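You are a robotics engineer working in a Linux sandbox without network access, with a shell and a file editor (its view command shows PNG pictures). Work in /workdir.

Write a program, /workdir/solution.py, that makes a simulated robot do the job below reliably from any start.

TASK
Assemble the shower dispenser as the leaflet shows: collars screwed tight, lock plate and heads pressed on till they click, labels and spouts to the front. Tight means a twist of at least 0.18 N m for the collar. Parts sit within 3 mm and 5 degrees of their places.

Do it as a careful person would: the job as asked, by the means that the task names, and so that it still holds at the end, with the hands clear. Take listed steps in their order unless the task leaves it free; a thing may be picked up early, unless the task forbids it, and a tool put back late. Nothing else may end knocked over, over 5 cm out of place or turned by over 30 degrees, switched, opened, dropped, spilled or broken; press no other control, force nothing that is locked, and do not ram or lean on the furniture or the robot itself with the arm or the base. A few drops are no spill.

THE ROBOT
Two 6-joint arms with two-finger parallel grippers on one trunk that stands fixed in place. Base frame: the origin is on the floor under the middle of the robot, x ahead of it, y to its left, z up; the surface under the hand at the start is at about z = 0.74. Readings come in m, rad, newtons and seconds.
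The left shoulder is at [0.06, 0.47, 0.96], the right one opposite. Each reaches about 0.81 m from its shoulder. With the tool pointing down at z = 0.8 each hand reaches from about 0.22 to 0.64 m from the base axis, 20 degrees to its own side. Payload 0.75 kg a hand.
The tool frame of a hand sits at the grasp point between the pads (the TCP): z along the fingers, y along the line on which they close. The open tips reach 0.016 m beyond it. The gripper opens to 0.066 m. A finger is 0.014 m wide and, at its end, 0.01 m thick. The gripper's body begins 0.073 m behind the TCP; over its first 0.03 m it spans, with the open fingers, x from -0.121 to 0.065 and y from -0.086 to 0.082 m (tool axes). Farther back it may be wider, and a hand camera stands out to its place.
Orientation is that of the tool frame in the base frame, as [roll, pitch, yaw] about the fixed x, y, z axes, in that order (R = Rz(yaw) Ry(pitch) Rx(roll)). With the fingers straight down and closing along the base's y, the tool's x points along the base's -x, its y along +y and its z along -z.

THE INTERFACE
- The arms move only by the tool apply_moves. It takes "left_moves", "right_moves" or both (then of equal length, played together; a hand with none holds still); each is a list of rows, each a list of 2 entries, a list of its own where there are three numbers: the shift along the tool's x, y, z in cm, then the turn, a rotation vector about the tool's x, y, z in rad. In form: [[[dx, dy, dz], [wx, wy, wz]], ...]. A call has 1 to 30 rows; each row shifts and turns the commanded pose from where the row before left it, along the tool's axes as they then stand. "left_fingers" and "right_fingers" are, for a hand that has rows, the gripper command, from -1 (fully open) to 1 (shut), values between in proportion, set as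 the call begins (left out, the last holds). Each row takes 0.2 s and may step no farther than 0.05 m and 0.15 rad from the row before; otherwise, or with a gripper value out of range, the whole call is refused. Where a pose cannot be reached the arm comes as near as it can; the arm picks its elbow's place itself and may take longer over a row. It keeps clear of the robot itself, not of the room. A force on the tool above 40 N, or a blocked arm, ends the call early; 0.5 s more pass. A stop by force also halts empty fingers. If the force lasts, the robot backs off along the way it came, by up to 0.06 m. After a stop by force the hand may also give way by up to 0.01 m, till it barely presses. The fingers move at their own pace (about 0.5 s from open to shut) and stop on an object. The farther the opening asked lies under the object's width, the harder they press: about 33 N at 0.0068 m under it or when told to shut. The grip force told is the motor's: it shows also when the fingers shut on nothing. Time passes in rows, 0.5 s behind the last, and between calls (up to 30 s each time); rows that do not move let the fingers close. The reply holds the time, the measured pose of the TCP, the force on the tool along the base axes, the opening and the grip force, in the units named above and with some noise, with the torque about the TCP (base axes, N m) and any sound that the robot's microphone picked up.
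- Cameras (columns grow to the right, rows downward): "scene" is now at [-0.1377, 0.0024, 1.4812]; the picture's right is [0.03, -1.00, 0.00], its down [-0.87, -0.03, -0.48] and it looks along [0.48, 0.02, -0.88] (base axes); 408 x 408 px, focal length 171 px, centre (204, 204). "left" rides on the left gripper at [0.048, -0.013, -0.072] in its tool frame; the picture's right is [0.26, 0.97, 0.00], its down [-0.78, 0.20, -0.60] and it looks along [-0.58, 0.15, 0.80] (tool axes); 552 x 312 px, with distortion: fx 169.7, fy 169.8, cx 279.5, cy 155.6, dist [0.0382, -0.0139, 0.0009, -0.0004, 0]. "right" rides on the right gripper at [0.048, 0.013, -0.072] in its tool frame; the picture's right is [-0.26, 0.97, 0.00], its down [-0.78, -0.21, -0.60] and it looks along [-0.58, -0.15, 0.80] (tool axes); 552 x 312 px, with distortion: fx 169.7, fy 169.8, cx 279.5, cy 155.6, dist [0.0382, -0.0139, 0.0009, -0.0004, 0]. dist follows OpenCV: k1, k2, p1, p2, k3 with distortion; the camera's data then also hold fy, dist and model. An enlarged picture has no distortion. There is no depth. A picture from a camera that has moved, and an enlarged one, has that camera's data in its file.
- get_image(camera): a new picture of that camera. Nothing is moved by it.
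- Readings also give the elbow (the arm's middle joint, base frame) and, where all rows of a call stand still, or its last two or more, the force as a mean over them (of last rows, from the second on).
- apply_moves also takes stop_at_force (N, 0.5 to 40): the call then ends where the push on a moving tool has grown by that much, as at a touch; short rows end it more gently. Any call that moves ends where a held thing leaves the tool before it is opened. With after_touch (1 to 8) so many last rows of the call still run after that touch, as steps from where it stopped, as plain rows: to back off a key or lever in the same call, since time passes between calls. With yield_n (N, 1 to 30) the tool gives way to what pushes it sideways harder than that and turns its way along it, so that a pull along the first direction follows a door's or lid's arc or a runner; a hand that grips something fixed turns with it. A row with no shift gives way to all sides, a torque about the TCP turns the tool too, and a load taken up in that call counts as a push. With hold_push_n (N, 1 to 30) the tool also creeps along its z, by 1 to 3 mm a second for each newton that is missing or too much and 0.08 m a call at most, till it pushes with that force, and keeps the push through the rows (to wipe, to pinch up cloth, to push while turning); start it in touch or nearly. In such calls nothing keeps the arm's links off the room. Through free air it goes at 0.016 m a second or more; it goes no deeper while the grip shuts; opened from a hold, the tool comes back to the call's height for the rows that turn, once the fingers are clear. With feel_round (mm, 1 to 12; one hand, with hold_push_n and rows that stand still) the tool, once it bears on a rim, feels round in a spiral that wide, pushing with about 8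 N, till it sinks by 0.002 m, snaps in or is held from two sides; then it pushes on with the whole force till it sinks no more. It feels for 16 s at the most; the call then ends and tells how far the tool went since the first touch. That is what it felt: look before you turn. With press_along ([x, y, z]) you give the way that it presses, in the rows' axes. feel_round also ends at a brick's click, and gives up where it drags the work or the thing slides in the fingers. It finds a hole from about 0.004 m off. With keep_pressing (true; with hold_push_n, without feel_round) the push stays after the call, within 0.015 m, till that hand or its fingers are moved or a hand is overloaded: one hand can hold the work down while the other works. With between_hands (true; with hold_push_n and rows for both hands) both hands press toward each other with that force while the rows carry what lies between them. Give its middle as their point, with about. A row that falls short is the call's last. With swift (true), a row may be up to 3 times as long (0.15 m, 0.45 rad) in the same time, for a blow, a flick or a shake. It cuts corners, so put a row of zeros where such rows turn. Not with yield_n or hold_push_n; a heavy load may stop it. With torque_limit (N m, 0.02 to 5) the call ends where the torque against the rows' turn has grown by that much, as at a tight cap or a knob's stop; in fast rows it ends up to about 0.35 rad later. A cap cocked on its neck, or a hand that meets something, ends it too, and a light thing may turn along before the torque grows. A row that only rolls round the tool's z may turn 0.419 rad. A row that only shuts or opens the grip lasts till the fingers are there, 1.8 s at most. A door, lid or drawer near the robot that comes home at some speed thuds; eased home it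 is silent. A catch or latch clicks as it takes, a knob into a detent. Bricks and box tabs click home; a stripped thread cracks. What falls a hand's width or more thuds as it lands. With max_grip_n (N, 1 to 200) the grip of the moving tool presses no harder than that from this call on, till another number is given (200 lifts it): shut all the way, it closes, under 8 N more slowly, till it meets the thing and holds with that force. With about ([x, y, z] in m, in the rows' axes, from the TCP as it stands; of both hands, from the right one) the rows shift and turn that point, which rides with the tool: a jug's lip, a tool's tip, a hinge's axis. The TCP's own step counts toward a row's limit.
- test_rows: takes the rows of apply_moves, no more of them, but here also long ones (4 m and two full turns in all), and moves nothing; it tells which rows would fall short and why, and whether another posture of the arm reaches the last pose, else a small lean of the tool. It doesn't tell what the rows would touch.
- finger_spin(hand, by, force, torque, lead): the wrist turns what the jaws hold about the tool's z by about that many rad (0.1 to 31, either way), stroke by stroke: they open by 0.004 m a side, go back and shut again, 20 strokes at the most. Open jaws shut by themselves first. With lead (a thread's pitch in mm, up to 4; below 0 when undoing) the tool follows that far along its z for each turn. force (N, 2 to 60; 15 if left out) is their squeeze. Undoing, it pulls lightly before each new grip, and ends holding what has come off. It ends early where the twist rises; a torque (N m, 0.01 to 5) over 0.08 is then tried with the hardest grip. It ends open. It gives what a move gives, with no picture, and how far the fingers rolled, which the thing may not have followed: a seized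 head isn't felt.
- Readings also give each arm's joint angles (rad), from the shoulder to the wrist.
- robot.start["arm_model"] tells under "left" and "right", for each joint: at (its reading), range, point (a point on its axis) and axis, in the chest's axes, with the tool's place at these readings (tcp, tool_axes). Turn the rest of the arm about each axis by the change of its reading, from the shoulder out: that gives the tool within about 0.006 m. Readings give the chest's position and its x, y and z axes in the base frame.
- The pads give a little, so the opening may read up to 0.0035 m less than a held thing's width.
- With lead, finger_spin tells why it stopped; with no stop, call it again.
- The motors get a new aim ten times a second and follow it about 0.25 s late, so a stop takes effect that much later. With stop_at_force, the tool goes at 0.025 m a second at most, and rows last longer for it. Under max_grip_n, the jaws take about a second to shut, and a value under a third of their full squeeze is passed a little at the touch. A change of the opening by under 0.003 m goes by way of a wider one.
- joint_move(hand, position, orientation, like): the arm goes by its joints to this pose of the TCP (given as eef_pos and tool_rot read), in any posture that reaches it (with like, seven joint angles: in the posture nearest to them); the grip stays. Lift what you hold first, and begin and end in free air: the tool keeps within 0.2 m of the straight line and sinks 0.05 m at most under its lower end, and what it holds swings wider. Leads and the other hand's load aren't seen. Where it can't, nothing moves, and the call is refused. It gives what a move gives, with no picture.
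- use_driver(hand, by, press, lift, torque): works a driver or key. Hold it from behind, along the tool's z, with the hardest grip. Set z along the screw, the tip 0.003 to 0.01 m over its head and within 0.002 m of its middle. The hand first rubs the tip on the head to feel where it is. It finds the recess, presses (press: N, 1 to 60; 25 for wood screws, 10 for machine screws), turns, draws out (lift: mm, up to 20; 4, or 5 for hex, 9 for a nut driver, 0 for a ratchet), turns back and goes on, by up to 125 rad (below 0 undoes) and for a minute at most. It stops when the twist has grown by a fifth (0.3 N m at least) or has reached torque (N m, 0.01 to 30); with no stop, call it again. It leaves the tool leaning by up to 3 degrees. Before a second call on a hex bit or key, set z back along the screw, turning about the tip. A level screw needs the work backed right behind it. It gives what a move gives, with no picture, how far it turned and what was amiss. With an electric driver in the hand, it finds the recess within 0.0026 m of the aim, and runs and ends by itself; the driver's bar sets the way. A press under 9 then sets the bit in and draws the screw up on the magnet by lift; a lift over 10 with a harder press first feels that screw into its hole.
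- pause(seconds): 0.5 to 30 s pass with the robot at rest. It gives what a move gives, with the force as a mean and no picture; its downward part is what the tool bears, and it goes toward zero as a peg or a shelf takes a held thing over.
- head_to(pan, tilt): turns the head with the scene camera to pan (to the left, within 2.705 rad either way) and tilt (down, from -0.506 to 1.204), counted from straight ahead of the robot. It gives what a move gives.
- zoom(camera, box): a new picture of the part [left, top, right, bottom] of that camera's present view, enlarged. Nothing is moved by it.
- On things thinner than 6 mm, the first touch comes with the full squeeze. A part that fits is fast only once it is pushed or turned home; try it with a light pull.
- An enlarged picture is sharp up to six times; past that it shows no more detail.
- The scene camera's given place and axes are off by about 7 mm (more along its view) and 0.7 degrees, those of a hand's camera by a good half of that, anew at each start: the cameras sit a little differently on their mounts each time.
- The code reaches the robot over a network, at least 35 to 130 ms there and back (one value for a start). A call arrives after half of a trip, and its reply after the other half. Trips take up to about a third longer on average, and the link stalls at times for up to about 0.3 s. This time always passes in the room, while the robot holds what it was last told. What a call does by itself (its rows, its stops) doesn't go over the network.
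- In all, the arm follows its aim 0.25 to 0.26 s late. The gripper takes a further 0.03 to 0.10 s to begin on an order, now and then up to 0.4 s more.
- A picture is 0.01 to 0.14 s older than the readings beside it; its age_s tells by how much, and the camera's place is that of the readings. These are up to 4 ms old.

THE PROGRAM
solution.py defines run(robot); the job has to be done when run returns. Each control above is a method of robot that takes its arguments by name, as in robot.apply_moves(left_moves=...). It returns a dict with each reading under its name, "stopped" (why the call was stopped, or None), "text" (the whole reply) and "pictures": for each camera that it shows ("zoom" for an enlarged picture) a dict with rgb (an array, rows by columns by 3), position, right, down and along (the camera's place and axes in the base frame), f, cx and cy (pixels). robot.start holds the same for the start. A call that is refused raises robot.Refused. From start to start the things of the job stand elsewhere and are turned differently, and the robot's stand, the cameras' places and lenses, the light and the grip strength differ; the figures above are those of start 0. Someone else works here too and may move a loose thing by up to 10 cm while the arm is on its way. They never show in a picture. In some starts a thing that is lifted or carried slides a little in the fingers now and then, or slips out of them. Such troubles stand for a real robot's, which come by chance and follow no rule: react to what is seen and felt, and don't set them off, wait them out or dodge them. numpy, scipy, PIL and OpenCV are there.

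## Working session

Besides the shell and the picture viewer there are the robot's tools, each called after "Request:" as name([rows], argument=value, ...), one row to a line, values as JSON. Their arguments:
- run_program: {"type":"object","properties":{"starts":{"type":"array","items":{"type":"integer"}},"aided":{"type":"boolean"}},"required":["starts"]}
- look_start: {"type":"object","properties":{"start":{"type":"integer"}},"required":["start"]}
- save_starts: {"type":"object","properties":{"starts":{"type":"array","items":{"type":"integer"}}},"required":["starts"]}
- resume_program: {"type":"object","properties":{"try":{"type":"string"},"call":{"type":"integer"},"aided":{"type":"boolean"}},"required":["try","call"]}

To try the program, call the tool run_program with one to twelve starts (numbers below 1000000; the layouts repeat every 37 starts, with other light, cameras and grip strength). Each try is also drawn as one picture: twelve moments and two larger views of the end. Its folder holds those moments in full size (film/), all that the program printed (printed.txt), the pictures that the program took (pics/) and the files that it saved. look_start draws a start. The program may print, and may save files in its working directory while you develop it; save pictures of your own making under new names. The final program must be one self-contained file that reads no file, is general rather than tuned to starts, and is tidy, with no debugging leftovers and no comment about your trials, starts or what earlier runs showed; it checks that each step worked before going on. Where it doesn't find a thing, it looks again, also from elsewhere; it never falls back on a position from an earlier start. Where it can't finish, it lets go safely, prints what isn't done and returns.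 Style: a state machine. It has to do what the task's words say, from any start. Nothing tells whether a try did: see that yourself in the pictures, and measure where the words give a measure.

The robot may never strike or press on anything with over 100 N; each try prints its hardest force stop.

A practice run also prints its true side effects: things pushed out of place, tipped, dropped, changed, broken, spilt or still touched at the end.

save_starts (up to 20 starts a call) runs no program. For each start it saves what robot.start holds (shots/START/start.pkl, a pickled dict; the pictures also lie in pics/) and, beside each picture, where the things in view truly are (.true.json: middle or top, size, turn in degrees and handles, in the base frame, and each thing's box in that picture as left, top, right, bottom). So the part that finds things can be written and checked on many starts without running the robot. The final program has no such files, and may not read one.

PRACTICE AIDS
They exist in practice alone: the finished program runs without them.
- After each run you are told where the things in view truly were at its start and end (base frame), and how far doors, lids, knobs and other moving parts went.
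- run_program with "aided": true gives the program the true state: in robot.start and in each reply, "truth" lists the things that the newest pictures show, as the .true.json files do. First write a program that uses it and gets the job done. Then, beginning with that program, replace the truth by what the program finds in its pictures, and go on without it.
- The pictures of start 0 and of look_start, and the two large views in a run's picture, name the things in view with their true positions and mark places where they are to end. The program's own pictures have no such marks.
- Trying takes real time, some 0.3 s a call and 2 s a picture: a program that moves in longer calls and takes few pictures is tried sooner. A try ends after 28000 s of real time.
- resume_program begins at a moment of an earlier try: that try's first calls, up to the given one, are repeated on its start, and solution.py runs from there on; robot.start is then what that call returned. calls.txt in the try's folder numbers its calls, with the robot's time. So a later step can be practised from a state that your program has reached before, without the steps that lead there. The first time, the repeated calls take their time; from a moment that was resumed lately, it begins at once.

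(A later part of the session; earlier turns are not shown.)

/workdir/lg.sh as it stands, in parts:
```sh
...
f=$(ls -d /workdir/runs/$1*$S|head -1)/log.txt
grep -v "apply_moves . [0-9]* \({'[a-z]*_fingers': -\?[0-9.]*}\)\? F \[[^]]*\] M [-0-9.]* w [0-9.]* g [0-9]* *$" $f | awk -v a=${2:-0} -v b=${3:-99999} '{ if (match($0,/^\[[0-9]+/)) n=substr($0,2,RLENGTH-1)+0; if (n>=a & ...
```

```bash
cd /workdir; for s in 4 13 2 6; do tail -1 runs/026_start$s/log.txt; done; grep -n "STATE\|TROUBLE\|BRACKET\|MOVE" runs/026_start2/log.txt | cut -c1-170 | awk '!/STATE (carry|put_in|check|take)/' | head -120
```

```text
[1621 2334s] END real 4544 cpu 395
[1202 2094s] END real 3699 cpu 334
[1360 2230s] END real 4021 cpu 387
[753 1803s] END real 2734 cpu 493
1:[0 0s] STATE prepare 
5:[7 9s] STATE survey 
15:[14 9s] MOVE cost 0.00 left blue bottle blue bottle from [-82.3 -40.6  68.4] z [-0. -0. -1.] x [-0.7 -0.7  0. ] to [ 0. -0. 78.] z [ 0.  0. -1.] x [-1. -0.  0.] w 50.0
53:[49 86s] STATE inspect green bottle
58:[53 100s] MOVE cost 0.00 left green bottle green bottle from [145.2 380.   70. ] z [-0.  0. -1.] x [-0.1  1.   0. ] to [-0.1 63.8 78. ] z [ 0.  0. -1.] x [ 0. -1.  0.]
144:[126 181s] STATE inspect orange bottle
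148:[130 192s] STATE inspect orange bottle
151:[133 199s] STATE inspect orange bottle
155:[137 214s] STATE inspect orange bottle
159:[140 220s] MOVE cost 9.07 left orange bottle STAGE from [302.2 189.1  37.8] z [ 0.3 -0.2 -0.9] x [-0.8  0.5 -0.3] to [-32.5 240.5  45.2] z [ 0.1  0.3 -1. ] x [-0.3 -0
182:[162 270s] STATE set_down orange bottle
198:[171 280s] MOVE cost 4.10 left orange bottle STAGE from [-35.8 234.8  24.1] z [-0.2 -0.6 -0.8] x [ 0.3  0.7 -0.6] to [-40.  220.   68.6] z [-0.5 -0.6 -0.6] x [-0.4 -0
224:[195 331s] STATE set_down orange bottle
242:[205 342s] MOVE cost 0.10 left orange bottle orange bottle from [-40.  219.8  69.2] z [ 0.  0. -1.] x [-0.6 -0.8 -0. ] to [ -0.1 -63.   78. ] z [ 0.  0. -1.] x [-0.  
314:[261 416s] MOVE cost 0.86 left pump pump in the green bottle from [170.4 179.8 115.1] z [ 0.  0. -1.] x [-0.9 -0.5 -0. ] to [  0.3  63.5 135. ] z [ 0.  0. -1.] x [-0.
377:[315 485s] MOVE cost 0.86 left pump pump in the blue bottle from [170.3 239.8 115.1] z [ 0.  0. -1.] x [-0.9 -0.5 -0. ] to [  1.   -1.9 135.2] z [ 0.  0. -1.] x [-1. 
426:[361 542s] BRACKET [ 0. -1.  0.] 0.0
431:[364 544s] TROUBLE Trouble('the pump has not stayed in its place')
432:[364 544s] STATE recover pump
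435:[365 547s] STATE survey pump
443:[375 564s] MOVE cost 0.86 left pump pump in the orange bottle from [170.4 299.8 115.1] z [ 0.  0. -1.] x [-1.  -0.3 -0. ] to [  1.1 -64.9 135. ] z [ 0.  0. -1.] x [-0
492:[416 629s] STATE inspect pump
497:[419 637s] MOVE cost 0.48 right collar collar on the orange bottle from [  -5.5 -254.8   20.3] z [ 0. -0. -1.] x [-0.3  1.  -0. ] to [  0.5 -65.5 123.1] z [ 0.  0. -1
542:[462 732s] STATE fasten 
566:[488 819s] BRACKET [ 1. -1.  0.] 0.0
582:[502 862s] MOVE cost 0.95 right collar collar on the blue bottle from [  -3.1 -197.8   18.1] z [-0.2  0.2 -0.9] x [ 0.7 -0.7 -0.3] to [ -0.7  -3.1 122.6] z [ 0.2  0.3
631:[546 948s] STATE fasten 
664:[582 1070s] BRACKET [ 2. -2.  0.] -1.0
676:[594 1097s] BRACKET [ 2. -1.  0.] -1.0
678:[595 1100s] BRACKET [-2.  0.  0.] -1.0
680:[595 1100s] TROUBLE Trouble('the part has slipped in the left hand')
682:[595 1100s] STATE recover collar
685:[596 1102s] STATE survey collar
691:[606 1119s] STATE fasten 
706:[622 1165s] BRACKET [-11.   2.   0.] 0.0
708:[622 1165s] TROUBLE Trouble('the part has slipped in the left hand')
710:[622 1165s] STATE recover collar
713:[623 1167s] STATE survey collar
719:[635 1184s] STATE fasten 
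738:[653 1230s] MOVE cost 1.72 right collar collar on the green bottle from [  -5.1 -312.5   17.9] z [ 0.3 -0.4 -0.9] x [-0.5  0.7 -0.5] to [-14.1  62.4 121.8] z [ 0.2  0
789:[698 1315s] STATE fasten 
822:[734 1431s] BRACKET [-11.   1.   0.] 0.0
830:[739 1441s] MOVE cost 0.84 left plate lock plate from [165.1 -28.3  26.4] z [ 0.  -0.2 -1. ] x [-0.  -1.   0.2] to [-11.6   3.7 113.4] z [ 0.  -0.2 -1. ] x [ 0.  -1. 
905:[798 1519s] STATE fasten 
921:[811 1537s] MOVE cost 0.15 right head head on the pump in the orange bottle from [ 159.6 -334.1   33.3] z [ 0.2  0.  -1. ] x [ 1.  -0.   0.2] to [-11.6 -63.2 155.7] z
1079:[952 1696s] TROUBLE Trouble('the head does not go into its place')
1080:[952 1696s] STATE recover head
1083:[953 1698s] STATE survey head
1140:[1006 1774s] BRACKET [-10.   1.   0.] 0.0
1164:[1029 1790s] TROUBLE Trouble('the head does not go into its place')
1165:[1029 1790s] STATE recover head
1168:[1030 1793s] STATE survey head
1180:[1049 1835s] STATE set_down head
1197:[1058 1844s] MOVE cost 0.19 right head head on the pump in the orange bottle from [ 158.4 -275.6   34. ] z [ 0.2 -0.  -1. ] x [ 1.  -0.   0.2] to [-12.  -61.  156.2]
1308:[1149 1941s] TROUBLE Trouble('the head does not go into its place')
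1309:[1149 1941s] STATE recover head
1312:[1150 1942s] STATE survey head
1374:[1206 2023s] BRACKET [-10.   2.   0.] 0.0
1399:[1226 2038s] TROUBLE Trouble('the head does not go into its place')
1400:[1226 2038s] STATE recover head
1403:[1227 2040s] STATE survey head
1418:[1247 2083s] STATE set_down head
1435:[1256 2093s] MOVE cost 0.51 right head head on the pump in the orange bottle from [ -60.3 -340.9   22.5] z [-0.5 -0.2 -0.8] x [-0.8 -0.3  0.5] to [-11.  -60.7 156.2]
1540:[1347 2189s] TROUBLE Trouble('the head does not go into its place')
1541:[1347 2189s] STATE give_up head
```

View /workdir/runs/026_start2/film.png

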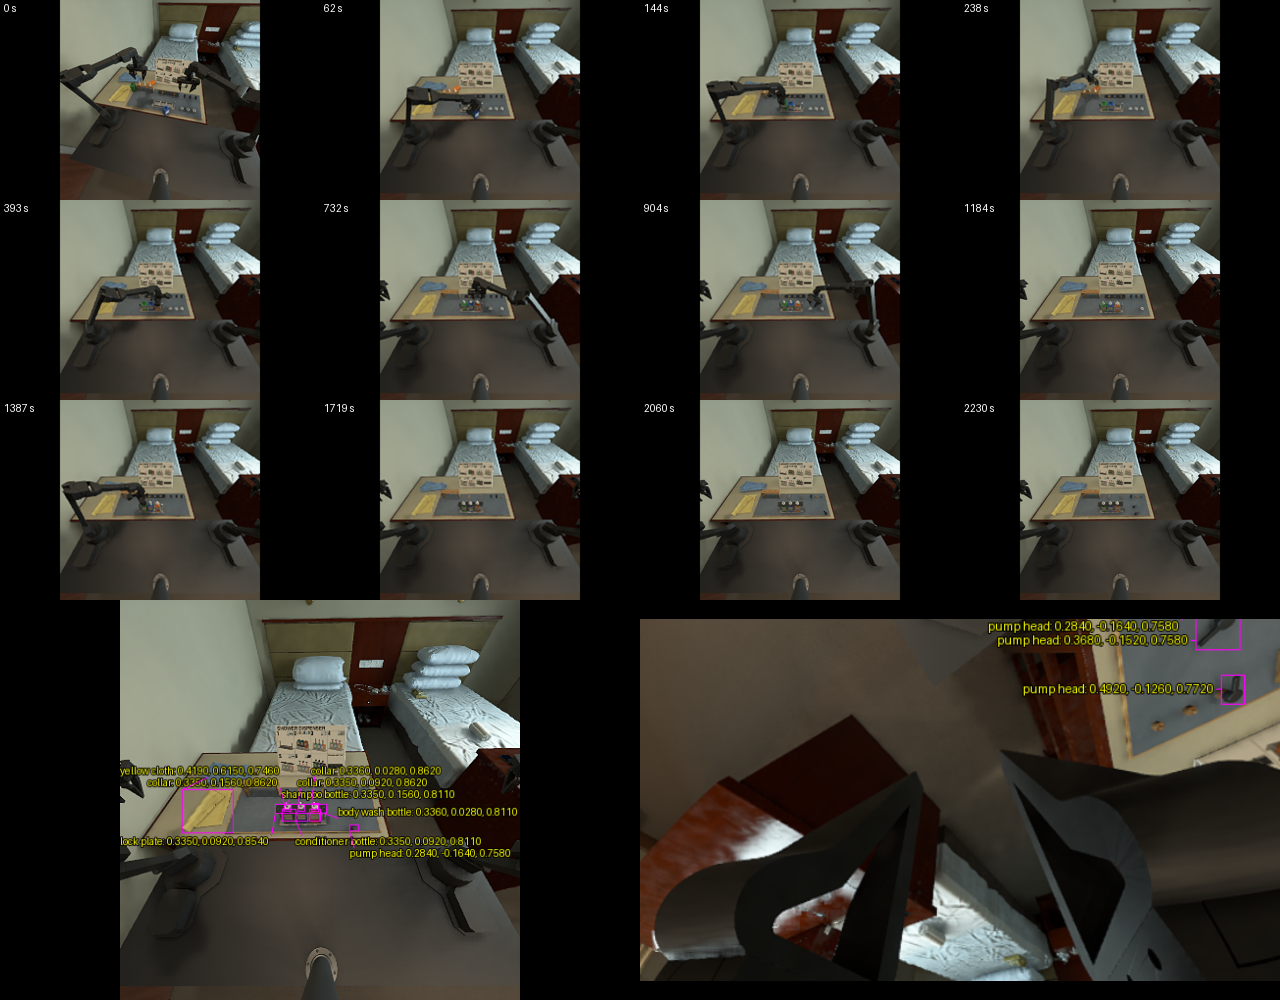

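```bash
cd /workdir; sed -n 631,738p runs/026_start2/log.txt | sed 's/  */ /g; s/\[ /[/g' | cut -c1-230
```

```text
[546 948s] STATE fasten 
[547 957s] apply_moves r 30 F [17.8 9.9 5.4] M 0.00 w 48.9 g 0 
[548 963s] apply_moves r 30 F [11.4 -0.9 5.2] M -0.03 w 48.9 g 0 
[549 969s] apply_moves r 28 F [5.3 -4.1 5.7] M -0.02 w 48.9 g 0 
[550 977s] apply_moves l 30 {'left_fingers': -0.36363636363636354} F [-8.7 -0.7 -4.5] M -0.01 w 45.1 g 0 
[551 984s] apply_moves l 30 {'left_fingers': -0.36363636363636354} F [-10.2 5.8 -1.6] M -0.03 w 45.1 g 0 
[552 988s] apply_moves l 22 {'left_fingers': -0.36363636363636354} F [0.8 -1.2 4.9] M 0.04 w 45.1 g 0 
[555 991s] apply_moves l 1 F [2. -2.5 -6.1] M -0.03 w 45.1 g 0 
[555 991s] settle True [-1.9 -5. 9.2 -1.5 -0.7 -0.1] -> [-0.3 -0. 3.7 -0.3 -0. -0. ]
[556 992s] apply_moves l 6 F [1.5 -1.4 5.7] M -0.03 w 45.1 g 0 
[556 992s] glide True [-0.3 -0. -36.3 -0.3 -0. -0. ] -> [0.3 -0.4 -3.7 0.2 0.2 -0.2]
[559 995s] apply_moves l 1 F [-1. 2. 3.6] M -0.03 w 45.1 g 0 
[560 996s] apply_moves l 1 F [-6.9 9.5 -0.1] M 0.04 w 45.1 g 0 
[561 996s] apply_moves l 1 F [8.1 -12.2 -3.1] M 0.01 w 45.1 g 0 
[561 996s] settle True [0.2 -0. -4. 0.2 0.1 -0.1] -> [-0. 0. 0.9 -0.2 0. -0.3]
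[562 998s] apply_moves l 4 {'max_grip_n': 200, 'left_fingers': 1.0} F [4.2 -6.4 1. ] M -0.03 w 31.1 g 27 
[563 1004s] apply_moves l 28 {'torque_limit': 0.2} F [-7.3 9.5 0.4] M 0.03 w 31.1 g 28 
[564 1010s] apply_moves l 23 {'torque_limit': 0.2} F [3.3 -4.5 0.4] M 0.00 w 31.1 g 27 
[565 1012s] apply_moves l 3 {'left_fingers': -0.36363636363636354} F [3.5 -5.3 -2.1] M -0.01 w 45.3 g 0 
[566 1018s] apply_moves l 30 F [8.8 -11.5 -4. ] M 0.01 w 45.3 g 0 
[567 1021s] apply_moves l 12 F [-4.1 4.9 1.5] M 0.00 w 45.3 g 0 
[570 1024s] apply_moves l 1 F [1.9 -1.1 4.3] M 0.03 w 45.3 g 0 
[570 1024s] settle True [0.7 0.8 -1.8 0.2 -0.3 0.2] -> [0. -0.5 0.7 -0. 0. -0.3]
[571 1025s] apply_moves l 4 {'max_grip_n': 200, 'left_fingers': 1.0} F [3. -4.4 8.1] M 0.03 w 31.1 g 27 
[572 1031s] apply_moves l 28 {'torque_limit': 0.2} F [-4.6 5.2 3.8] M 0.05 w 31.1 g 27 
[573 1038s] apply_moves l 23 {'torque_limit': 0.2} F [8.7 -11.6 1.1] M 0.00 w 30.9 g 27 
[574 1040s] apply_moves l 3 {'left_fingers': -0.36363636363636354} F [8.1 -10.1 -0.8] M 0.01 w 45.1 g 0 
[575 1046s] apply_moves l 30 F [4.3 -6.3 -5.4] M 0.03 w 45.1 g 0 
[576 1049s] apply_moves l 12 F [-3. 3.7 1.1] M -0.02 w 45.1 g 0 
[578 1049s] settle True [-0.2 -0.2 -0.5 0.1 0. 0.3] -> [-0.2 -0.2 -0.5 0.1 0. 0.3]
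[579 1052s] apply_moves l 4 {'max_grip_n': 200, 'left_fingers': 1.0} F [-7.2 11.5 -0.5] M 0.02 w 30.5 g 26 
[580 1058s] apply_moves l 28 {'torque_limit': 0.2} F [-7.7 9.9 4.3] M 0.00 w 30.7 g 27 
[581 1065s] apply_moves l 29 {'torque_limit': 0.12} F [5.7 -6.4 11.8] M 0.09 w 29.9 g 25 
[582 1070s] BRACKET [2. -2. 0.] -1.0
[582 1070s] apply_moves l 20 {'torque_limit': 0.12} F [5.4 -6.1 4.8] M 0.23 w 29.9 g 25 
[583 1072s] apply_moves l 3 {'left_fingers': -0.36363636363636354} F [-2.3 3.2 -1.2] M -0.04 w 44.8 g 0 
[584 1078s] apply_moves l 30 F [5. -7. -4.1] M 0.03 w 44.8 g 0 
[585 1081s] apply_moves l 12 F [-7.3 10. -0.1] M 0.01 w 44.8 g 0 
[588 1083s] apply_moves l 1 F [-8.5 10.4 0. ] M -0.03 w 44.8 g 0 
[588 1083s] settle True [1.8 -0.1 -0.6 -0.1 -0. 0. ] -> [-0. 0.4 -0.1 0. 0.1 0. ]
[589 1085s] apply_moves l 4 {'max_grip_n': 200, 'left_fingers': 1.0} F [-5.6 6.8 2. ] M -0.01 w 30.3 g 28 
[590 1092s] apply_moves l 29 {'torque_limit': 0.12} F [4.6 -5.6 -0.6] M 0.36 w 30.4 g 27 
[591 1093s] apply_moves l 4 F [-4.8 9. 4.6] M 0.13 w 29.9 g 25 
[592 1095s] apply_moves l 4 F [3.2 -3.2 9.9] M 0.14 w 29.5 g 25 
[593 1096s] apply_moves l 4 F [5.2 -3.9 8.8] M 0.09 w 29.3 g 24 
[594 1097s] BRACKET [2. -1. 0.] -1.0
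[594 1097s] apply_moves l 4 F [-2.1 4.3 5.4] M 0.14 w 29.2 g 24 
[595 1100s] BRACKET [-2. 0. 0.] -1.0
[595 1100s] apply_moves l 29 {'torque_limit': 0.12} F [4.9 -4.7 0.8] M 0.02 w 0.0 g 22 stopped in row 10 (left hand): the held thing left the tool; the commanded pose is now the measured one stopped in row 10 (left hand): the held
[595 1100s] TROUBLE Trouble('the part has slipped in the left hand')
[595 1100s] MISFIT collar on the blue bottle False [0.9 0.7 1. ]
[595 1100s] STATE recover collar
[596 1102s] apply_moves l 7 F [1.5 -1.5 -7. ] M 0.01 w 0.0 g 21 
[596 1102s] glide True [0.1 0.3 45. 0. 0. 0. ] -> [0.9 -0.6 3.1 -0.1 -0.1 -0.2]
[596 1102s] STATE survey collar
[597 1109s] apply_moves l 30 F [13.1 -5. 1.6] M 0.02 w 0.0 g 21 
[598 1116s] apply_moves l 30 F [8.6 3.1 4.9] M 0.06 w 0.0 g 21 
[599 1119s] apply_moves l 14 F [6.6 4.3 4.7] M 0.04 w 0.0 g 21 
[606 1119s] RELOCATED bracket [-0.8 -0.1 -0. 0. 0. 0.3]
[606 1119s] SURVEY
[606 1119s] STATE fasten 
[607 1133s] apply_moves l 30 {'left_fingers': -0.36363636363636354} F [-8.4 -1.2 -4.5] M -0.02 w 44.7 g 0 
[608 1140s] apply_moves l 30 {'left_fingers': -0.36363636363636354} F [-6.1 4.3 -1.1] M -0.03 w 44.7 g 0 
[609 1145s] apply_moves l 23 {'left_fingers': -0.36363636363636354} F [1. -0.9 5.4] M 0.03 w 44.7 g 0 
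[612 1147s] apply_moves l 1 F [6.1 -7.6 -3.8] M -0.06 w 44.7 g 0 
[613 1148s] apply_moves l 1 F [9.4 -11.5 -2.9] M 0.04 w 44.7 g 0 
[613 1148s] settle True [-3.1 -3.4 9.9 -1.6 -0.4 -0.3] -> [-0.6 0.3 -2.1 0.4 0.1 0.1]
[614 1150s] apply_moves l 7 F [1.2 -0.6 5.7] M 0.04 w 44.7 g 0 
[614 1150s] glide True [-0.6 0.3 -42.1 0.4 0.1 0.1] -> [0.7 0.2 -2.6 0.1 0.3 -0.1]
[617 1152s] apply_moves l 1 F [-0.9 1.4 3.3] M -0.08 w 44.7 g 0 
[617 1152s] settle True [0.2 1. -3. 0. 0.3 -0.2] -> [0.7 -0.1 1.1 -0.2 -0. 0.3]
[618 1154s] apply_moves l 4 {'max_grip_n': 200, 'left_fingers': 1.0} F [-2.9 3.5 3.4] M 0.02 w 30.1 g 27 
[619 1155s] apply_moves l 29 {'torque_limit': 0.12} F [-2. 3.1 -2.2] M -0.10 w 30.6 g 27 stopped in row 5 (left hand): the torque grew by the amount asked; the commanded pose is now the measured one stopped in row 5 (left hand): t
[620 1156s] apply_moves l 4 F [5.4 -6.5 13.7] M 0.17 w 30.6 g 27 
[621 1163s] apply_moves l 29 {'torque_limit': 0.12} F [-6.4 10.3 1.2] M 0.10 w 29.4 g 26 
[622 1165s] BRACKET [-11. 2. 0.] 0.0
[622 1165s] apply_moves l 29 {'torque_limit': 0.12} F [-1.2 1.6 -1.1] M -0.07 w 0.0 g 21 stopped in row 9 (left hand): the held thing left the tool; the commanded pose is now the measured one stopped in row 9 (left hand): the held
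[622 1165s] TROUBLE Trouble('the part has slipped in the left hand')
[622 1165s] MISFIT collar on the blue bottle False [0.8 0.6 0.7]
[622 1165s] STATE recover collar
[623 1167s] apply_moves l 7 F [1.5 -1.7 -7.4] M -0.03 w 0.0 g 21 
[623 1167s] glide True [-0. -0.1 45. 0. 0. 0. ] -> [0.1 -1.6 4.8 -0.3 -0.4 -0.5]
[623 1167s] STATE survey collar
[624 1174s] apply_moves l 30 F [12.7 -4.8 2.9] M 0.06 w 0.0 g 20 
[625 1181s] apply_moves l 30 F [9.2 3.3 4.9] M 0.06 w 0.0 g 21 
[626 1184s] apply_moves l 14 F [6. 4.6 4.2] M 0.06 w 0.0 g 22 
[635 1184s] RELOCATED bracket [-1. -1.6 0. 0. 0. 2.2]
[635 1184s] SURVEY
[635 1184s] STATE fasten 
[636 1202s] apply_moves l 30 {'left_fingers': -0.36363636363636354} F [-8.4 -0.2 -5.6] M -0.01 w 44.7 g 0 
[637 1208s] apply_moves l 30 {'left_fingers': -0.36363636363636354} F [-10.2 5.8 -3.5] M -0.04 w 44.7 g 0 
[638 1213s] apply_moves l 22 {'left_fingers': -0.36363636363636354} F [1.6 -0.7 4.7] M 0.01 w 44.7 g 0 
[641 1215s] apply_moves l 1 F [10.3 -14.3 -1. ] M -0.02 w 44.7 g 0 
[641 1215s] settle True [-3.3 -3.4 10.9 -1.7 -0.4 -0.1] -> [0.4 -0.4 2.1 -0.3 -0.2 -0.1]
[642 1217s] apply_moves l 6 F [0.7 -1.9 5.5] M -0.03 w 44.7 g 0 
[642 1217s] glide True [0.4 -0.4 -37.9 -0.3 -0.2 -0.1] -> [-0.2 1.2 -2.9 0.3 0.3 0.1]
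[645 1219s] apply_moves l 1 F [1.1 -2.4 4.8] M -0.03 w 44.7 g 0 
[645 1219s] settle True [-0.8 1.9 -3.5 0.2 0.2 0.1] -> [-0.2 0.3 0.9 0.2 0.2 0.1]
[646 1220s] apply_moves l 4 {'max_grip_n': 200, 'left_fingers': 1.0} F [-1.8 1.9 3.7] M -0.02 w 30.0 g 27 
[647 1222s] apply_moves l 29 {'torque_limit': 0.12} F [-1.1 1.5 -1.1] M -0.06 w 30.4 g 27 stopped in row 4 (left hand): the torque grew by the amount asked; the commanded pose is now the measured one stopped in row 4 (left hand): 
[648 1223s] apply_moves l 4 F [-1.7 1.5 10.6] M 0.24 w 30.4 g 28 
[649 1225s] apply_moves l 4 F [-1.7 0.9 11. ] M 0.49 w 30.4 g 27 
[650 1226s] apply_moves l 3 {'left_fingers': -0.36363636363636354} F [-1.4 1.8 -1. ] M -0.03 w 45.3 g 0 left hand out of reach, approached as far as the arm can: row 1 (row 1: the arm can't take that pose from this posture; short 
[653 1230s] apply_moves l 6 F [0.8 -1.9 -6.7] M 0.01 w 45.3 g 0 
[653 1230s] glide True [0.1 0. 35. 0. 0. 0. ] -> [0.6 -2.2 3.3 0. 0.3 -0. ]
[653 1230s] MISFIT collar on the blue bottle True [1. 0.9 0.6]
[653 1230s] STATE take 
[653 1230s] MOVE cost 1.72 right collar collar on the green bottle from [-5.1 -312.5 17.9] z [0.3 -0.4 -0.9] x [-0.5 0.7 -0.5] to [-14.1 62.4 121.8] z [0.2 0.4 -0.9] x [-0.4 -0.8 -0.5] w 32.0
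```

```bash
cd /workdir; sed -n 921,1010p runs/026_start2/log.txt | sed 's/  */ /g; s/\[ /[/g' | cut -c1-230
```

```text
[811 1537s] MOVE cost 0.15 right head head on the pump in the orange bottle from [159.6 -334.1 33.3] z [0.2 0. -1. ] x [1. -0. 0.2] to [-11.6 -63.2 155.7] z [0.2 0. -1. ] x [1. 0. 0.2] w 24.0
[812 1551s] apply_moves l 30 F [12.2 -4.9 2.5] M 0.01 w 52.1 g 0 
[813 1558s] apply_moves l 30 F [9. 3.2 4.3] M -0.02 w 52.1 g 0 
[814 1561s] apply_moves l 14 F [5.6 4.5 4.2] M 0.04 w 52.1 g 0 
[815 1568s] apply_moves r 30 {'right_fingers': -0.24242424242424243} F [-8.9 2.8 -3.5] M -0.01 w 41.0 g 0 
[816 1575s] apply_moves r 30 {'right_fingers': -0.24242424242424243} F [-11.1 -3.5 0.4] M -0.09 w 41.0 g 0 
[817 1578s] apply_moves r 13 {'right_fingers': -0.24242424242424243} F [1.8 1.7 5.3] M -0.10 w 41.0 g 0 
[820 1580s] apply_moves r 1 F [14. 7.7 -4.1] M 0.02 w 41.0 g 0 
[821 1581s] apply_moves r 1 F [14.3 6.6 -5.2] M -0.07 w 41.0 g 0 
[821 1581s] settle True [2.6 2. 7.3 6.1 -3. 0.8] -> [0.9 -1.7 -0.2 -0.1 0.2 0. ]
[822 1582s] apply_moves r 5 F [-9.8 -5.5 4.4] M -0.02 w 41.0 g 0 
[822 1582s] glide True [6.1 -1.5 -30.8 -0.1 0.2 0. ] -> [0.4 0.3 -0.2 -0.1 -0. 0.1]
[824 1582s] RELOCATED head [0.1 -1.2 0.3 -3.5 -0.1 -0.2]
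[825 1584s] apply_moves r 1 F [-11.6 -5.3 1.9] M 0.02 w 41.0 g 0 
[825 1584s] settle True [0.6 0.6 1.1 -5.2 -0.2 -0.1] -> [0.4 -0.6 0.5 -0.2 0.1 0. ]
[826 1585s] apply_moves r 3 F [-10.8 -6.1 4.1] M -0.10 w 41.0 g 0 
[826 1585s] glide True [2.8 -0.5 -13.3 -0.2 0.1 0. ] -> [-0.3 1.2 0.1 0.1 -0.3 0. ]
[826 1585s] settle True [-0.3 1.2 0.1 0.1 -0.3 0. ] -> [-0.3 1.2 0.1 0.1 -0.3 0. ]
[827 1587s] apply_moves r 4 {'max_grip_n': 200, 'right_fingers': 1.0} F [-7.9 -3. 4.6] M -0.02 w 23.0 g 27 
[828 1588s] apply_moves r 5 F [-0.5 -0.5 -7.6] M 0.08 w 23.0 g 27 
[828 1588s] glide True [0. 0. 30. 0. 0. 0.] -> [-0.1 1.2 2.3 0.2 0.2 -0. ]
[828 1588s] STATE carry head
[829 1596s] apply_moves r 30 F [-13.1 -14. -4.5] M 0.05 w 23.0 g 27 
[830 1600s] apply_moves r 19 F [-10.6 -24.4 -5.4] M 0.12 w 23.3 g 27 
[832 1600s] RELOCATED head [1.8 0.1 -1.8 -1.3 1.4 -7.5]
[832 1600s] RELOCATED pump [-1.2 3.8 -0.3 12.8 10. -0.2]
[833 1603s] apply_moves r 2 F [9.4 20.3 0.9] M 0.01 w 23.3 g 27 
[834 1604s] apply_moves r 1 F [-8. -17.6 -3.7] M 0.07 w 23.3 g 27 
[834 1604s] settle True [0.1 -1.5 -0.1 2.9 -0.2 -8. ] -> [0.3 0.7 0.1 0. -0.3 0.3]
[837 1606s] apply_moves r 1 F [11.6 27.5 3.1] M -0.07 w 23.3 g 27 
[837 1606s] settle True [3.3 -2.8 2.6 0. -0.6 0.3] -> [-0.3 -0.3 0.3 0.3 0.2 -0.1]
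[838 1607s] apply_moves r 5 F [11.4 24.4 2.1] M -0.04 w 23.3 g 27 
[838 1607s] glide True [-0.2 -0.4 -24.7 0.3 0.2 -0.1] -> [0.4 -0.1 -1.9 -0.2 0.2 -0.1]
[840 1607s] RELOCATED pump [0.6 0.5 0.8 -4.2 -0.2 -0.1]
[841 1610s] apply_moves r 1 F [-8.7 -21.5 -4.2] M 0.10 w 23.3 g 27 
[842 1611s] apply_moves r 1 F [-4. -7.6 0.4] M -0.06 w 23.3 g 27 
[842 1611s] settle True [0.7 3. -1.1 0.1 0.1 -0.3] -> [-0.2 -0. 0.8 -0.1 -0.1 0. ]
[844 1611s] RELOCATED pump [0.6 -0.5 2.6 -0.9 -4.1 -1.2]
[845 1613s] apply_moves r 1 F [11.1 23.5 0.1] M 0.05 w 23.3 g 28 
[846 1614s] apply_moves r 1 F [13.3 26.2 1.5] M -0.04 w 23.3 g 27 
[847 1615s] apply_moves r 1 F [-9.3 -20.7 -3.7] M 0.01 w 23.3 g 27 
[848 1616s] apply_moves r 1 F [11.2 23.3 1.2] M -0.06 w 23.3 g 27 
[849 1616s] apply_moves r 1 F [11.6 25.4 1.6] M -0.03 w 23.3 g 27 
[850 1617s] apply_moves r 1 F [-0.3 -0.9 0.6] M -0.04 w 23.3 g 27 
[851 1618s] apply_moves r 1 F [4.6 8.6 4.1] M -0.07 w 23.3 g 26 
[851 1618s] settle True [-1.3 -1.7 3.6 0. -0.1 0. ] -> [-0.1 -0. 0.6 -0.1 0.1 0. ]
[853 1618s] RELOCATED pump [0.6 0.5 1.7 -6.1 -2.4 2.6]
[854 1620s] apply_moves r 1 F [-10. -21.8 -4.1] M 0.05 w 23.3 g 26 
[855 1621s] apply_moves r 1 F [-3.7 -8.3 1.2] M -0.02 w 23.3 g 27 
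[856 1622s] apply_moves r 1 F [-7.9 -18.5 -3.3] M 0.07 w 23.3 g 27 
[857 1622s] apply_moves r 1 F [-1.9 -3.5 -6.3] M 0.09 w 23.3 g 27 
[858 1623s] apply_moves r 1 F [12.8 27.2 2.2] M -0.07 w 23.3 g 28 
[859 1624s] apply_moves r 1 F [7.9 15.8 -2.3] M 0.04 w 23.3 g 27 
[860 1625s] apply_moves r 1 F [12.8 26.8 2. ] M -0.07 w 23.3 g 28 
[861 1626s] apply_moves r 1 F [-8.8 -17.7 -2.4] M 0.05 w 23.3 g 27 
[861 1626s] settle False [1.1 2.8 1.1 -0. -0. -0. ] -> [-0.5 0.5 -0.5 -0. 0.1 0.3]
[864 1627s] apply_moves r 1 F [10. 21. 2.2] M -0.08 w 23.3 g 27 
[865 1628s] apply_moves r 1 F [10.3 21.5 1. ] M -0.06 w 23.3 g 27 
[866 1629s] apply_moves r 1 F [-10.2 -22.4 -3.3] M 0.07 w 23.3 g 28 
[867 1630s] apply_moves r 1 F [10.8 23.4 0.2] M -0.03 w 23.3 g 26 
[868 1630s] apply_moves r 1 F [11.6 25.6 0.4] M -0.05 w 23.3 g 27 
[868 1630s] settle True [-0.2 -1.6 -4.5 -0.3 0.1 0.6] -> [-0. -0.4 0.4 -0.1 -0.1 -0. ]
[868 1630s] STATE put_in head
[869 1632s] apply_moves r 3 F [7.5 16.4 12.2] M -0.04 w 23.3 g 27 
[869 1632s] glide True [-0.1 -0.3 -8. -0.1 -0.1 -0. ] -> [-0.4 -1.6 -4.9 -0.8 0.3 -0.4]
[870 1633s] apply_moves r 3 F [7.3 16.7 14.3] M -0.07 w 23.3 g 27 
[870 1633s] glide True [-0.4 -1.6 -8. -0.8 0.3 -0.4] -> [-0.6 -0.2 -7.8 -0.7 0.4 -0.1]
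[871 1634s] apply_moves r 1 F [-10.7 -21.7 -4.4] M 0.01 w 23.3 g 27 
[871 1634s] glide True [-0.6 -0.2 3.7 -0.7 0.4 -0.1] -> [0.3 0.8 -0.7 -0.2 -0. -0.1]
[873 1634s] RELOCATED pump [0.6 0.8 0.8 -4.4 -0.7 -0.1]
[874 1636s] apply_moves r 1 F [-10.6 -22.4 -3.4] M 0.07 w 23.3 g 27 
[875 1637s] apply_moves r 1 F [-7.1 -14.6 -1.2] M 0.11 w 23.3 g 27 
[876 1638s] apply_moves r 1 F [6.1 11. -3.8] M 0.08 w 23.3 g 27 
[876 1638s] settle True [0.9 2.9 0.5 -0.1 -0.2 -0.4] -> [-0.3 0.1 0.2 0. 0.3 0.1]
[878 1638s] RELOCATED pump [0.4 -1.4 2.5 -3.7 -4.7 -1.6]
[879 1640s] apply_moves r 1 F [6.9 15.5 -3. ] M 0.07 w 23.3 g 28 
[879 1640s] settle True [-1.4 -1.6 2.9 -0. 0.1 0.1] -> [0.4 -0. -0.6 0.2 -0.2 0.1]
[882 1642s] apply_moves r 1 F [12.7 25.6 0.7] M -0.05 w 23.3 g 27 
[883 1642s] apply_moves r 1 F [-7.8 -16. -1.7] M 0.03 w 23.3 g 27 
[884 1643s] apply_moves r 1 F [4.7 10.6 -3.8] M -0.01 w 23.3 g 27 
[885 1644s] apply_moves r 1 F [0.3 0.7 0.4] M -0.03 w 23.3 g 27 
[885 1644s] settle True [1.5 -0.3 -4.5 -0. -0.5 0.2] -> [-0.4 -0.1 0.2 -0.1 0. 0.1]
[886 1645s] apply_moves r 3 F [4.3 8.3 9. ] M -0.07 w 23.3 g 27 
[886 1645s] glide True [-0.4 -0. -8. -0.1 0. 0.1] -> [0.3 -1.1 -4.4 -0.5 -0.1 0. ]
[887 1646s] apply_moves r 3 F [6.9 15.1 13.1] M -0.09 w 23.3 g 27 
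[887 1646s] glide True [0.3 -1.1 -8. -0.5 -0.1 0. ] -> [-0.1 -1.6 -7.9 -1. 0.4 -0.3]
[888 1647s] apply_moves r 1 F [-9.6 -19.6 -4. ] M 0.07 w 23.3 g 27 
[888 1647s] glide True [-0.1 -1.6 3.8 -1. 0.4 -0.3] -> [0.2 0.5 -2. -0.1 0. -0. ]
[890 1647s] RELOCATED pump [0.4 0.3 0.4 -2.6 -0.7 -0. ]
[891 1649s] apply_moves r 1 F [-9. -21. -3.7] M 0.08 w 23.3 g 27 
```

```bash
cd /workdir; for s in 4 13 6 2; do echo == $s; awk '/STATE fasten/{on=1} /STATE take/{on=0} on' runs/026_start$s/log.txt | grep -E "torque_limit': 0.12|apply_moves . 4 F|BRACKET|MISFIT collar|TROUBLE|max_grip" | sed 's/  */ /g; s/\[ /[/g; s/apply_moves //; s/{.torque_limit.: 0.12}/T/; s/{.max_grip_n.*}/GRIP/; s/(left hand)//; s/(right hand)//; s/ [0-9]*s\]/]/; s/the torque grew.*//; s/the held thing.*/LEFT/; s/ g [0-9]* *//' | cut -c1-90 | awk '!/GRIP/{ if (p) printf "%s\n", p; p=""; print; next} {p=$0}' ; done | head -230
```

```text
== 4
[421] r 4 GRIP F [9.7 19.9 0. ] M -0.06 w 30.3
[423] BRACKET [0. 0. 0.] 0.0
[442] r 4 GRIP F [9.5 17.1 0.5] M 0.05 w 30.6
[443] BRACKET [1. 0. 0.] 0.0
[444] r 29 T F [5. 5.7 -0.3] M 0.05 w 30.8
[445] r 29 T F [7.2 11.9 0.7] M 0.19 w 30.7
[455] MISFIT collar on the orange bottle True [0.1 0.1 0.2]
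[543] l 4 GRIP F [-3.1 5.1 1. ] M -0.02 w 31.1
[544] BRACKET [1. -1. 0.] 0.0
[545] l 29 T F [0.7 -1.2 10.4] M 0.10 w 31.1
[546] BRACKET [3. -1. 0.] -4.0
[546] l 29 T F [3.3 -5.8 1.1] M 0.83 w 29.7
[550] MISFIT collar on the blue bottle True [0.1 0.1 0.2]
[676] l 4 GRIP F [2. -2.6 -0.3] M -0.05 w 30.3
[677] BRACKET [3. -2. 0.] -4.0
[678] BRACKET [4. -2. 0.] -4.0
[686] l 4 GRIP F [-8.3 10.9 2.4] M -0.10 w 30.0
[688] l 29 T F [-2.4 4.4 10.5] M 0.08 w 29.9
[689] BRACKET [-2. -1. 0.] -11.0
[689] l 29 T F [-0.4 -0.8 -0.1] M 0.52 w 29.9
[694] MISFIT collar on the green bottle True [1.2 -0.1 1.5]
== 13
[390] r 4 GRIP F [0.3 1.6 4.3] M -0.02 w 30.2
[392] r 29 T F [-0.8 -2.4 -0.9] M 0.05 w 29.7
[393] BRACKET [1. 2. 0.] 0.0
[393] r 29 T F [2. 2.8 5.2] M -0.08 w 28.5
[394] BRACKET [3. 3. 0.] 0.0
[394] r 6 T F [-5.9 -9.4 13.3] M 0.03 w 26.7
[402] r 4 GRIP F [-4.6 -4.8 2.2] M -0.02 w 31.3
[403] BRACKET [4. 3. 0.] -1.0
[403] r 29 T F [2.9 3.5 0.4] M -0.03 w 0.1stopped in row 20 : LEFT
[403] TROUBLE Trouble('the part has slipped in the right hand')
[403] MISFIT collar on the blue bottle False [0. 0.2 0.4]
[426] r 4 GRIP F [-10.6 -13.8 -0.1] M 0.02 w 31.4
[427] r 29 T F [-4.1 -6.3 7.3] M 0.24 w 29.3
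[434] MISFIT collar on the blue bottle True [0.3 -0.2 0.8]
[481] r 4 GRIP F [7.8 8.6 -0.3] M -0.05 w 31.0
[482] BRACKET [4. 4. 0.] -1.0
[489] r 4 GRIP F [9.7 9.2 -0.4] M 0.02 w 31.2
[491] r 29 T F [9. 9.5 0.8] M 0.05 w 31.2
[492] r 29 T F [9.6 9.7 1. ] M 0.26 w 31.3
[502] r 12 T F [1.5 0.7 4.7] M 0.32 w 31.1
[516] r 4 GRIP F [4. 3.4 -1.3] M 0.02 w 30.7
[517] r 29 T F [-9.2 -11.1 3.6] M 0.50 w 30.1
[521] MISFIT collar on the orange bottle True [0.2 -0.2 0.4]
[604] l 4 GRIP F [-7.3 10.5 0.5] M -0.03 w 30.3
[606] BRACKET [5. 4. 0.] -1.0
[606] l 29 T F [7.5 -9.7 9.7] M 0.08 w 29.6
[607] BRACKET [-7. 5. 0.] -14.0
[607] l 29 T F [13.5 -16.4 2.5] M 0.49 w 29.6
[610] TROUBLE Trouble('the left camera does not show the board and the bracket where they 
[610] MISFIT collar on the green bottle False [0.3 1.1 0.8]
[635] l 4 GRIP F [0. -0.5 4.6] M 0.00 w 30.3
[636] BRACKET [-7. 0. 0.] -15.0
[636] l 29 T F [-2.1 4.5 -1.2] M 0.01 w 0.0stopped in row 18 : LEFT
[636] TROUBLE Trouble('the part has slipped in the left hand')
[636] MISFIT collar on the green bottle False [0.1 0.6 0.8]
[665] l 4 GRIP F [16.8 -23.6 0. ] M 0.00 w 30.3
[666] BRACKET [-8. 0. 0.] -15.0
[666] l 29 T F [-9.6 11.7 -2.4] M 0.00 w 0.0stopped in row 29 : LEFT
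[666] TROUBLE Trouble('the part has slipped in the left hand')
[666] MISFIT collar on the green bottle False [0.2 0.4 0.7]
[690] l 4 GRIP F [15.1 -20.3 0.1] M -0.01 w 30.5
[691] BRACKET [-8. 0. 0.] -16.0
[691] l 29 T F [-4. 3.3 3.5] M 0.60 w 29.9
[695] MISFIT collar on the green bottle True [0.3 -0.1 0.9]
== 6
[495] l 4 GRIP F [1.3 -2. 0.4] M -0.01 w 30.6
[496] BRACKET [0. -1. 0.] 0.0
[497] BRACKET [1. -1. 0.] 0.0
[503] BRACKET [0. -1. 0.] 0.0
[503] l 4 GRIP F [14.5 -19.2 0.5] M 0.00 w 30.8
[504] BRACKET [1. -1. 0.] 0.0
[505] l 29 T F [4.9 -7.8 7.5] M 0.04 w 30.4
[506] BRACKET [8. -7. 0.] 2.0
[506] l 29 T F [-2.4 2.3 0.2] M -0.02 w 0.2stopped in row 29 : LEFT
[506] TROUBLE Trouble('the part has slipped in the left hand')
[506] MISFIT collar on the orange bottle False [0.6 2.6 0.2]
[536] l 4 GRIP F [-12.4 15.6 0.8] M 0.03 w 30.4
[537] BRACKET [48. -16. 0.] -33.0
[537] l 29 T F [-5.6 7.5 -1.5] M -0.03 w 0.0stopped in row 27 : LEFT
[537] TROUBLE Trouble('the part has slipped in the left hand')
[537] MISFIT collar on the orange bottle False [0.8 1. 0.2]
[565] l 4 GRIP F [10.8 -13.9 -2.2] M 0.05 w 30.7
[566] BRACKET [53. -20. 0.] -30.0
[566] l 29 T F [-5.9 7.4 -1.3] M -0.01 w 0.1stopped in row 29 : LEFT
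[566] TROUBLE Trouble('the part has slipped in the left hand')
[566] MISFIT collar on the orange bottle False [0.5 0.6 0.4]
[592] l 4 GRIP F [14.3 -18.7 -0.2] M -0.02 w 30.1
[593] l 29 T F [-10.4 14.6 0.1] M -0.04 w 29.9stopped in row 5 : 
[595] BRACKET [57. -22. 0.] -27.0
[595] l 29 T F [-11.3 14.4 -2.7] M 0.05 w 0.0stopped in row 27 : LEFT
[595] TROUBLE Trouble('the part has slipped in the left hand')
[595] MISFIT collar on the orange bottle False [0.3 0.4 0.4]
[624] l 4 GRIP F [-15.3 19.7 0.3] M -0.01 w 29.7
[625] l 29 T F [-14.5 20.2 -3.3] M -0.02 w 29.7stopped in row 4 : 
[632] MISFIT collar on the orange bottle True [0.4 0.3 0.3]
== 2
[487] l 4 GRIP F [3.7 -7.3 -0.7] M 0.00 w 31.0
[488] BRACKET [1. -1. 0.] 0.0
[495] l 4 GRIP F [-3.2 5.6 -5.4] M 0.00 w 31.2
[497] l 29 T F [1.6 -1.4 8.7] M 0.03 w 31.3
[498] l 18 T F [-4.9 6.6 -5.3] M 0.56 w 30.0
[502] MISFIT collar on the orange bottle True [0.4 -0.1 1. ]
[579] l 4 GRIP F [-7.2 11.5 -0.5] M 0.02 w 30.5
[581] l 29 T F [5.7 -6.4 11.8] M 0.09 w 29.9
[582] BRACKET [2. -2. 0.] -1.0
[582] l 20 T F [5.4 -6.1 4.8] M 0.23 w 29.9
[589] l 4 GRIP F [-5.6 6.8 2. ] M -0.01 w 30.3
[590] l 29 T F [4.6 -5.6 -0.6] M 0.36 w 30.4
[594] BRACKET [2. -1. 0.] -1.0
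[595] BRACKET [-2. 0. 0.] -1.0
[595] l 29 T F [4.9 -4.7 0.8] M 0.02 w 0.0stopped in row 10 : LEFT
[595] TROUBLE Trouble('the part has slipped in the left hand')
[595] MISFIT collar on the blue bottle False [0.9 0.7 1. ]
[618] l 4 GRIP F [-2.9 3.5 3.4] M 0.02 w 30.1
[619] l 29 T F [-2. 3.1 -2.2] M -0.10 w 30.6stopped in row 5 : 
[621] l 29 T F [-6.4 10.3 1.2] M 0.10 w 29.4
[622] BRACKET [-11. 2. 0.] 0.0
[622] l 29 T F [-1.2 1.6 -1.1] M -0.07 w 0.0stopped in row 9 : LEFT
[622] TROUBLE Trouble('the part has slipped in the left hand')
[622] MISFIT collar on the blue bottle False [0.8 0.6 0.7]
[646] l 4 GRIP F [-1.8 1.9 3.7] M -0.02 w 30.0
[647] l 29 T F [-1.1 1.5 -1.1] M -0.06 w 30.4stopped in row 4 : 
[653] MISFIT collar on the blue bottle True [1. 0.9 0.6]
[732] l 4 GRIP F [-7. 9.3 0.4] M 0.00 w 30.0
[734] BRACKET [-11. 1. 0.] 0.0
[734] l 29 T F [1.7 -1. 14. ] M 0.11 w 30.0
[735] l 20 T F [3.9 -4.3 0.1] M 0.48 w 30.0
[739] MISFIT collar on the green bottle True [0.2 -0.2 0.7]
```

```bash
cd /workdir; f(){ awk -v a=$2 -v b=$3 '{ if (match($0,/^\[[0-9]+/)) n=substr($0,2,RLENGTH-1)+0; if (n>=a && n<=b) print }' runs/026_start$1/log.txt | sed 's/  */ /g; s/\[ /[/g; s/apply_moves //' | cut -c1-${4:-150}; }; f 13 489 521; echo; f 4 443 455; echo; f 13 426 434; echo; f 6 624 632; ls runs/026_start13 | head -20; ls runs/026_start13 | wc -l; grep -c LOOK runs/026_start13/log.txt
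```

```text
[489 982s] r 4 {'max_grip_n': 200, 'right_fingers': 1.0} F [9.7 9.2 -0.4] M 0.02 w 31.2 g 27 
[490 988s] r 18 {'torque_limit': 0.2} F [-10.2 -10.1 4.5] M 0.13 w 31.2 g 27 
[491 994s] r 29 {'torque_limit': 0.12} F [9. 9.5 0.8] M 0.05 w 31.2 g 27 
[492 1001s] r 29 {'torque_limit': 0.12} F [9.6 9.7 1. ] M 0.26 w 31.3 g 27 
[493 1003s] r 4 F [1.2 1. 8.6] M 0.31 w 31.3 g 27 
[494 1004s] r 4 F [-2.1 -1.4 7.3] M 0.32 w 31.3 g 26 
[495 1005s] r 4 F [-2.1 -2.9 7. ] M 0.31 w 31.2 g 26 
[496 1007s] r 4 F [-2.4 -3.4 5.9] M 0.22 w 30.9 g 26 
[497 1008s] r 4 F [-1.5 -2.9 5.8] M 0.21 w 31.0 g 26 
[498 1010s] r 4 F [1.2 1.5 8. ] M 0.14 w 30.9 g 26 
[499 1011s] r 4 F [-2.2 -2.2 4.4] M 0.06 w 30.6 g 25 
[500 1012s] r 4 F [-1.3 -0.1 8.2] M 0.03 w 30.1 g 24 
[501 1014s] r 4 F [3.9 4.9 9. ] M 0.06 w 30.0 g 24 
[502 1017s] r 12 {'torque_limit': 0.12} F [1.5 0.7 4.7] M 0.32 w 31.1 g 27 
[503 1018s] r 3 {'right_fingers': -0.36363636363636354} F [3.7 5.1 1.5] M 0.00 w 45.0 g 0 
[504 1025s] r 30 F [-7.6 -7.7 0.8] M -0.05 w 45.0 g 0 
[505 1028s] r 12 F [11.9 12.3 -3.4] M 0.03 w 45.0 g 0 
[508 1030s] r 1 F [2.8 2.6 -5.9] M 0.02 w 45.0 g 0 
[509 1031s] r 1 F [1.6 2. -6. ] M 0.06 w 45.0 g 0 
[510 1032s] r 1 F [1.1 2.4 3. ] M -0.01 w 45.0 g 0 
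[511 1032s] r 1 F [-3.7 -2.9 3. ] M -0.05 w 45.0 g 0 
[512 1033s] r 1 F [-6.5 -7.7 1.6] M 0.01 w 45.0 g 0 
[513 1034s] r 1 F [9.6 10.2 -1.1] M -0.02 w 45.0 g 0 
[514 1035s] r 1 F [12.6 12.1 -3. ] M -0.06 w 45.0 g 0 
[515 1036s] r 1 F [0. 0.3 -7.4] M -0.06 w 45.0 g 0 
[515 1036s] settle False [-0. -0.4 1.6 -0. -0. -0.1] -> [0.8 0.4 -1.2 0.2 -0.2 -0. ]
[516 1037s] r 4 {'max_grip_n': 200, 'right_fingers': 1.0} F [4. 3.4 -1.3] M 0.02 w 30.7 g 27 
[517 1048s] r 29 {'torque_limit': 0.12} F [-9.2 -11.1 3.6] M 0.50 w 30.1 g 27 
[518 1050s] r 3 {'right_fingers': -0.36363636363636354} F [-3.8 -3.6 3.8] M 0.04 w 45.0 g 0 
[521 1052s] r 6 F [2. 1.4 -7.5] M -0.01 w 45.0 g 0 
[521 1052s] glide True [-0.3 -0.2 35. 0. 0. 0. ] -> [0.4 -0.7 1.4 -0.1 -0. 0.4]
[521 1052s] MISFIT collar on the orange bottle True [0.2 -0.2 0.4]
[521 1052s] STATE take 
[521 1052s] MOVE cost 0.75 right collar collar on the green bottle from [-4. -315.1 18.6] z [-0.2 -0.1 -1. ] x [-0.7 -0.7 0.2] to [5.6 66.7 122.9] z [

[443 706s] BRACKET [1. 0. 0.] 0.0
[443 706s] r 19 {'torque_limit': 0.2} F [-6.1 -12.9 6.1] M 0.02 w 30.8 g 32 
[444 712s] r 29 {'torque_limit': 0.12} F [5. 5.7 -0.3] M 0.05 w 30.8 g 31 
[445 719s] r 29 {'torque_limit': 0.12} F [7.2 11.9 0.7] M 0.19 w 30.7 g 32 
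[446 720s] r 4 F [3.5 7.8 11.9] M 0.17 w 30.5 g 31 
[447 722s] r 4 F [4.3 8.8 10.9] M 0.13 w 30.2 g 30 
[448 723s] r 4 F [0.6 -0.1 7.9] M 0.11 w 30.0 g 30 
[449 724s] r 4 F [-1.9 -6.3 7.7] M 0.25 w 30.0 g 29 
[450 726s] r 4 F [-2.5 -7.1 8.2] M 0.28 w 30.0 g 29 
[451 727s] r 4 F [-6.6 -14. 3.2] M 0.37 w 30.0 g 29 
[452 729s] r 3 {'right_fingers': -0.36363636363636354} F [-5.2 -12.9 0. ] M 0.04 w 44.8 g 0 
[455 732s] r 6 F [2.3 4.1 -5.5] M -0.01 w 44.8 g 0 
[455 732s] glide True [-0.1 -0.1 35. 0. 0. 0. ] -> [0.5 0.1 1.2 0.1 -0.3 0.4]
[455 732s] MISFIT collar on the orange bottle True [0.1 0.1 0.2]
[455 732s] STATE take 
[455 732s] MOVE cost 0.96 right collar collar on the blue bottle from [16.8 -194.2 19.1] z [-0.2 0.2 -0.9] x [0.7 -0.7 -0.3] to [0.8 -3.6 122.3] z [0.

[426 839s] r 4 {'max_grip_n': 200, 'right_fingers': 1.0} F [-10.6 -13.8 -0.1] M 0.02 w 31.4 g 27 
[427 846s] r 29 {'torque_limit': 0.12} F [-4.1 -6.3 7.3] M 0.24 w 29.3 g 23 
[428 848s] r 4 F [6.4 2.9 11.8] M 0.27 w 29.2 g 21 
[429 849s] r 4 F [5.3 3.3 11.4] M 0.33 w 29.2 g 21 
[430 851s] r 4 F [5.8 2. 12.2] M 0.38 w 29.1 g 26 
[431 853s] r 3 {'right_fingers': -0.36363636363636354} F [1.2 2.4 0.6] M -0.03 w 44.6 g 0 
[434 857s] r 6 F [2.4 2.7 -6.7] M 0.03 w 44.6 g 0 
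[434 857s] glide True [-0.3 0.3 35. 0. 0. 0. ] -> [6.1 -4.8 2.7 -0.2 -0.4 1.9]
[434 857s] MISFIT collar on the blue bottle True [0.3 -0.2 0.8]
[434 857s] STATE take 
[434 857s] MOVE cost 0.41 right collar collar on the orange bottle from [-5.9 -254.8 18.4] z [0. 0. -1.] x [0.5 -0.9 0. ] to [3.1 -62.2 123. ] z [0. 0

[624 1451s] l 4 {'max_grip_n': 200, 'left_fingers': 1.0} F [-15.3 19.7 0.3] M -0.01 w 29.7 g 32 
[625 1452s] l 29 {'torque_limit': 0.12} F [-14.5 20.2 -3.3] M -0.02 w 29.7 g 33 stopped in row 4 (left hand): the torque grew by the amount asked; the
[626 1453s] l 4 F [-8.1 10. 11.2] M 0.23 w 29.7 g 33 
[627 1455s] l 4 F [-10.7 11.5 10.4] M 0.46 w 29.7 g 33 
[628 1456s] l 4 F [-13.7 15.4 9.4] M 0.60 w 29.7 g 33 
[629 1458s] l 3 {'left_fingers': -0.36363636363636354} F [4.4 -6.5 6.5] M 0.02 w 45.0 g 0 
[632 1461s] l 6 F [-14.2 17.2 -2. ] M -0.01 w 45.0 g 0 
[632 1461s] glide True [0.2 -0.2 35. 0. 0. 0. ] -> [0.3 0.3 3.3 -0.2 -0.2 -0. ]
[632 1461s] MISFIT collar on the orange bottle True [0.4 0.3 0.3]
[632 1461s] STATE inspect collar
P0761.pkl
calls.txt
film
film.png
log.txt
pics
printed.txt
solution.py
8
0
```

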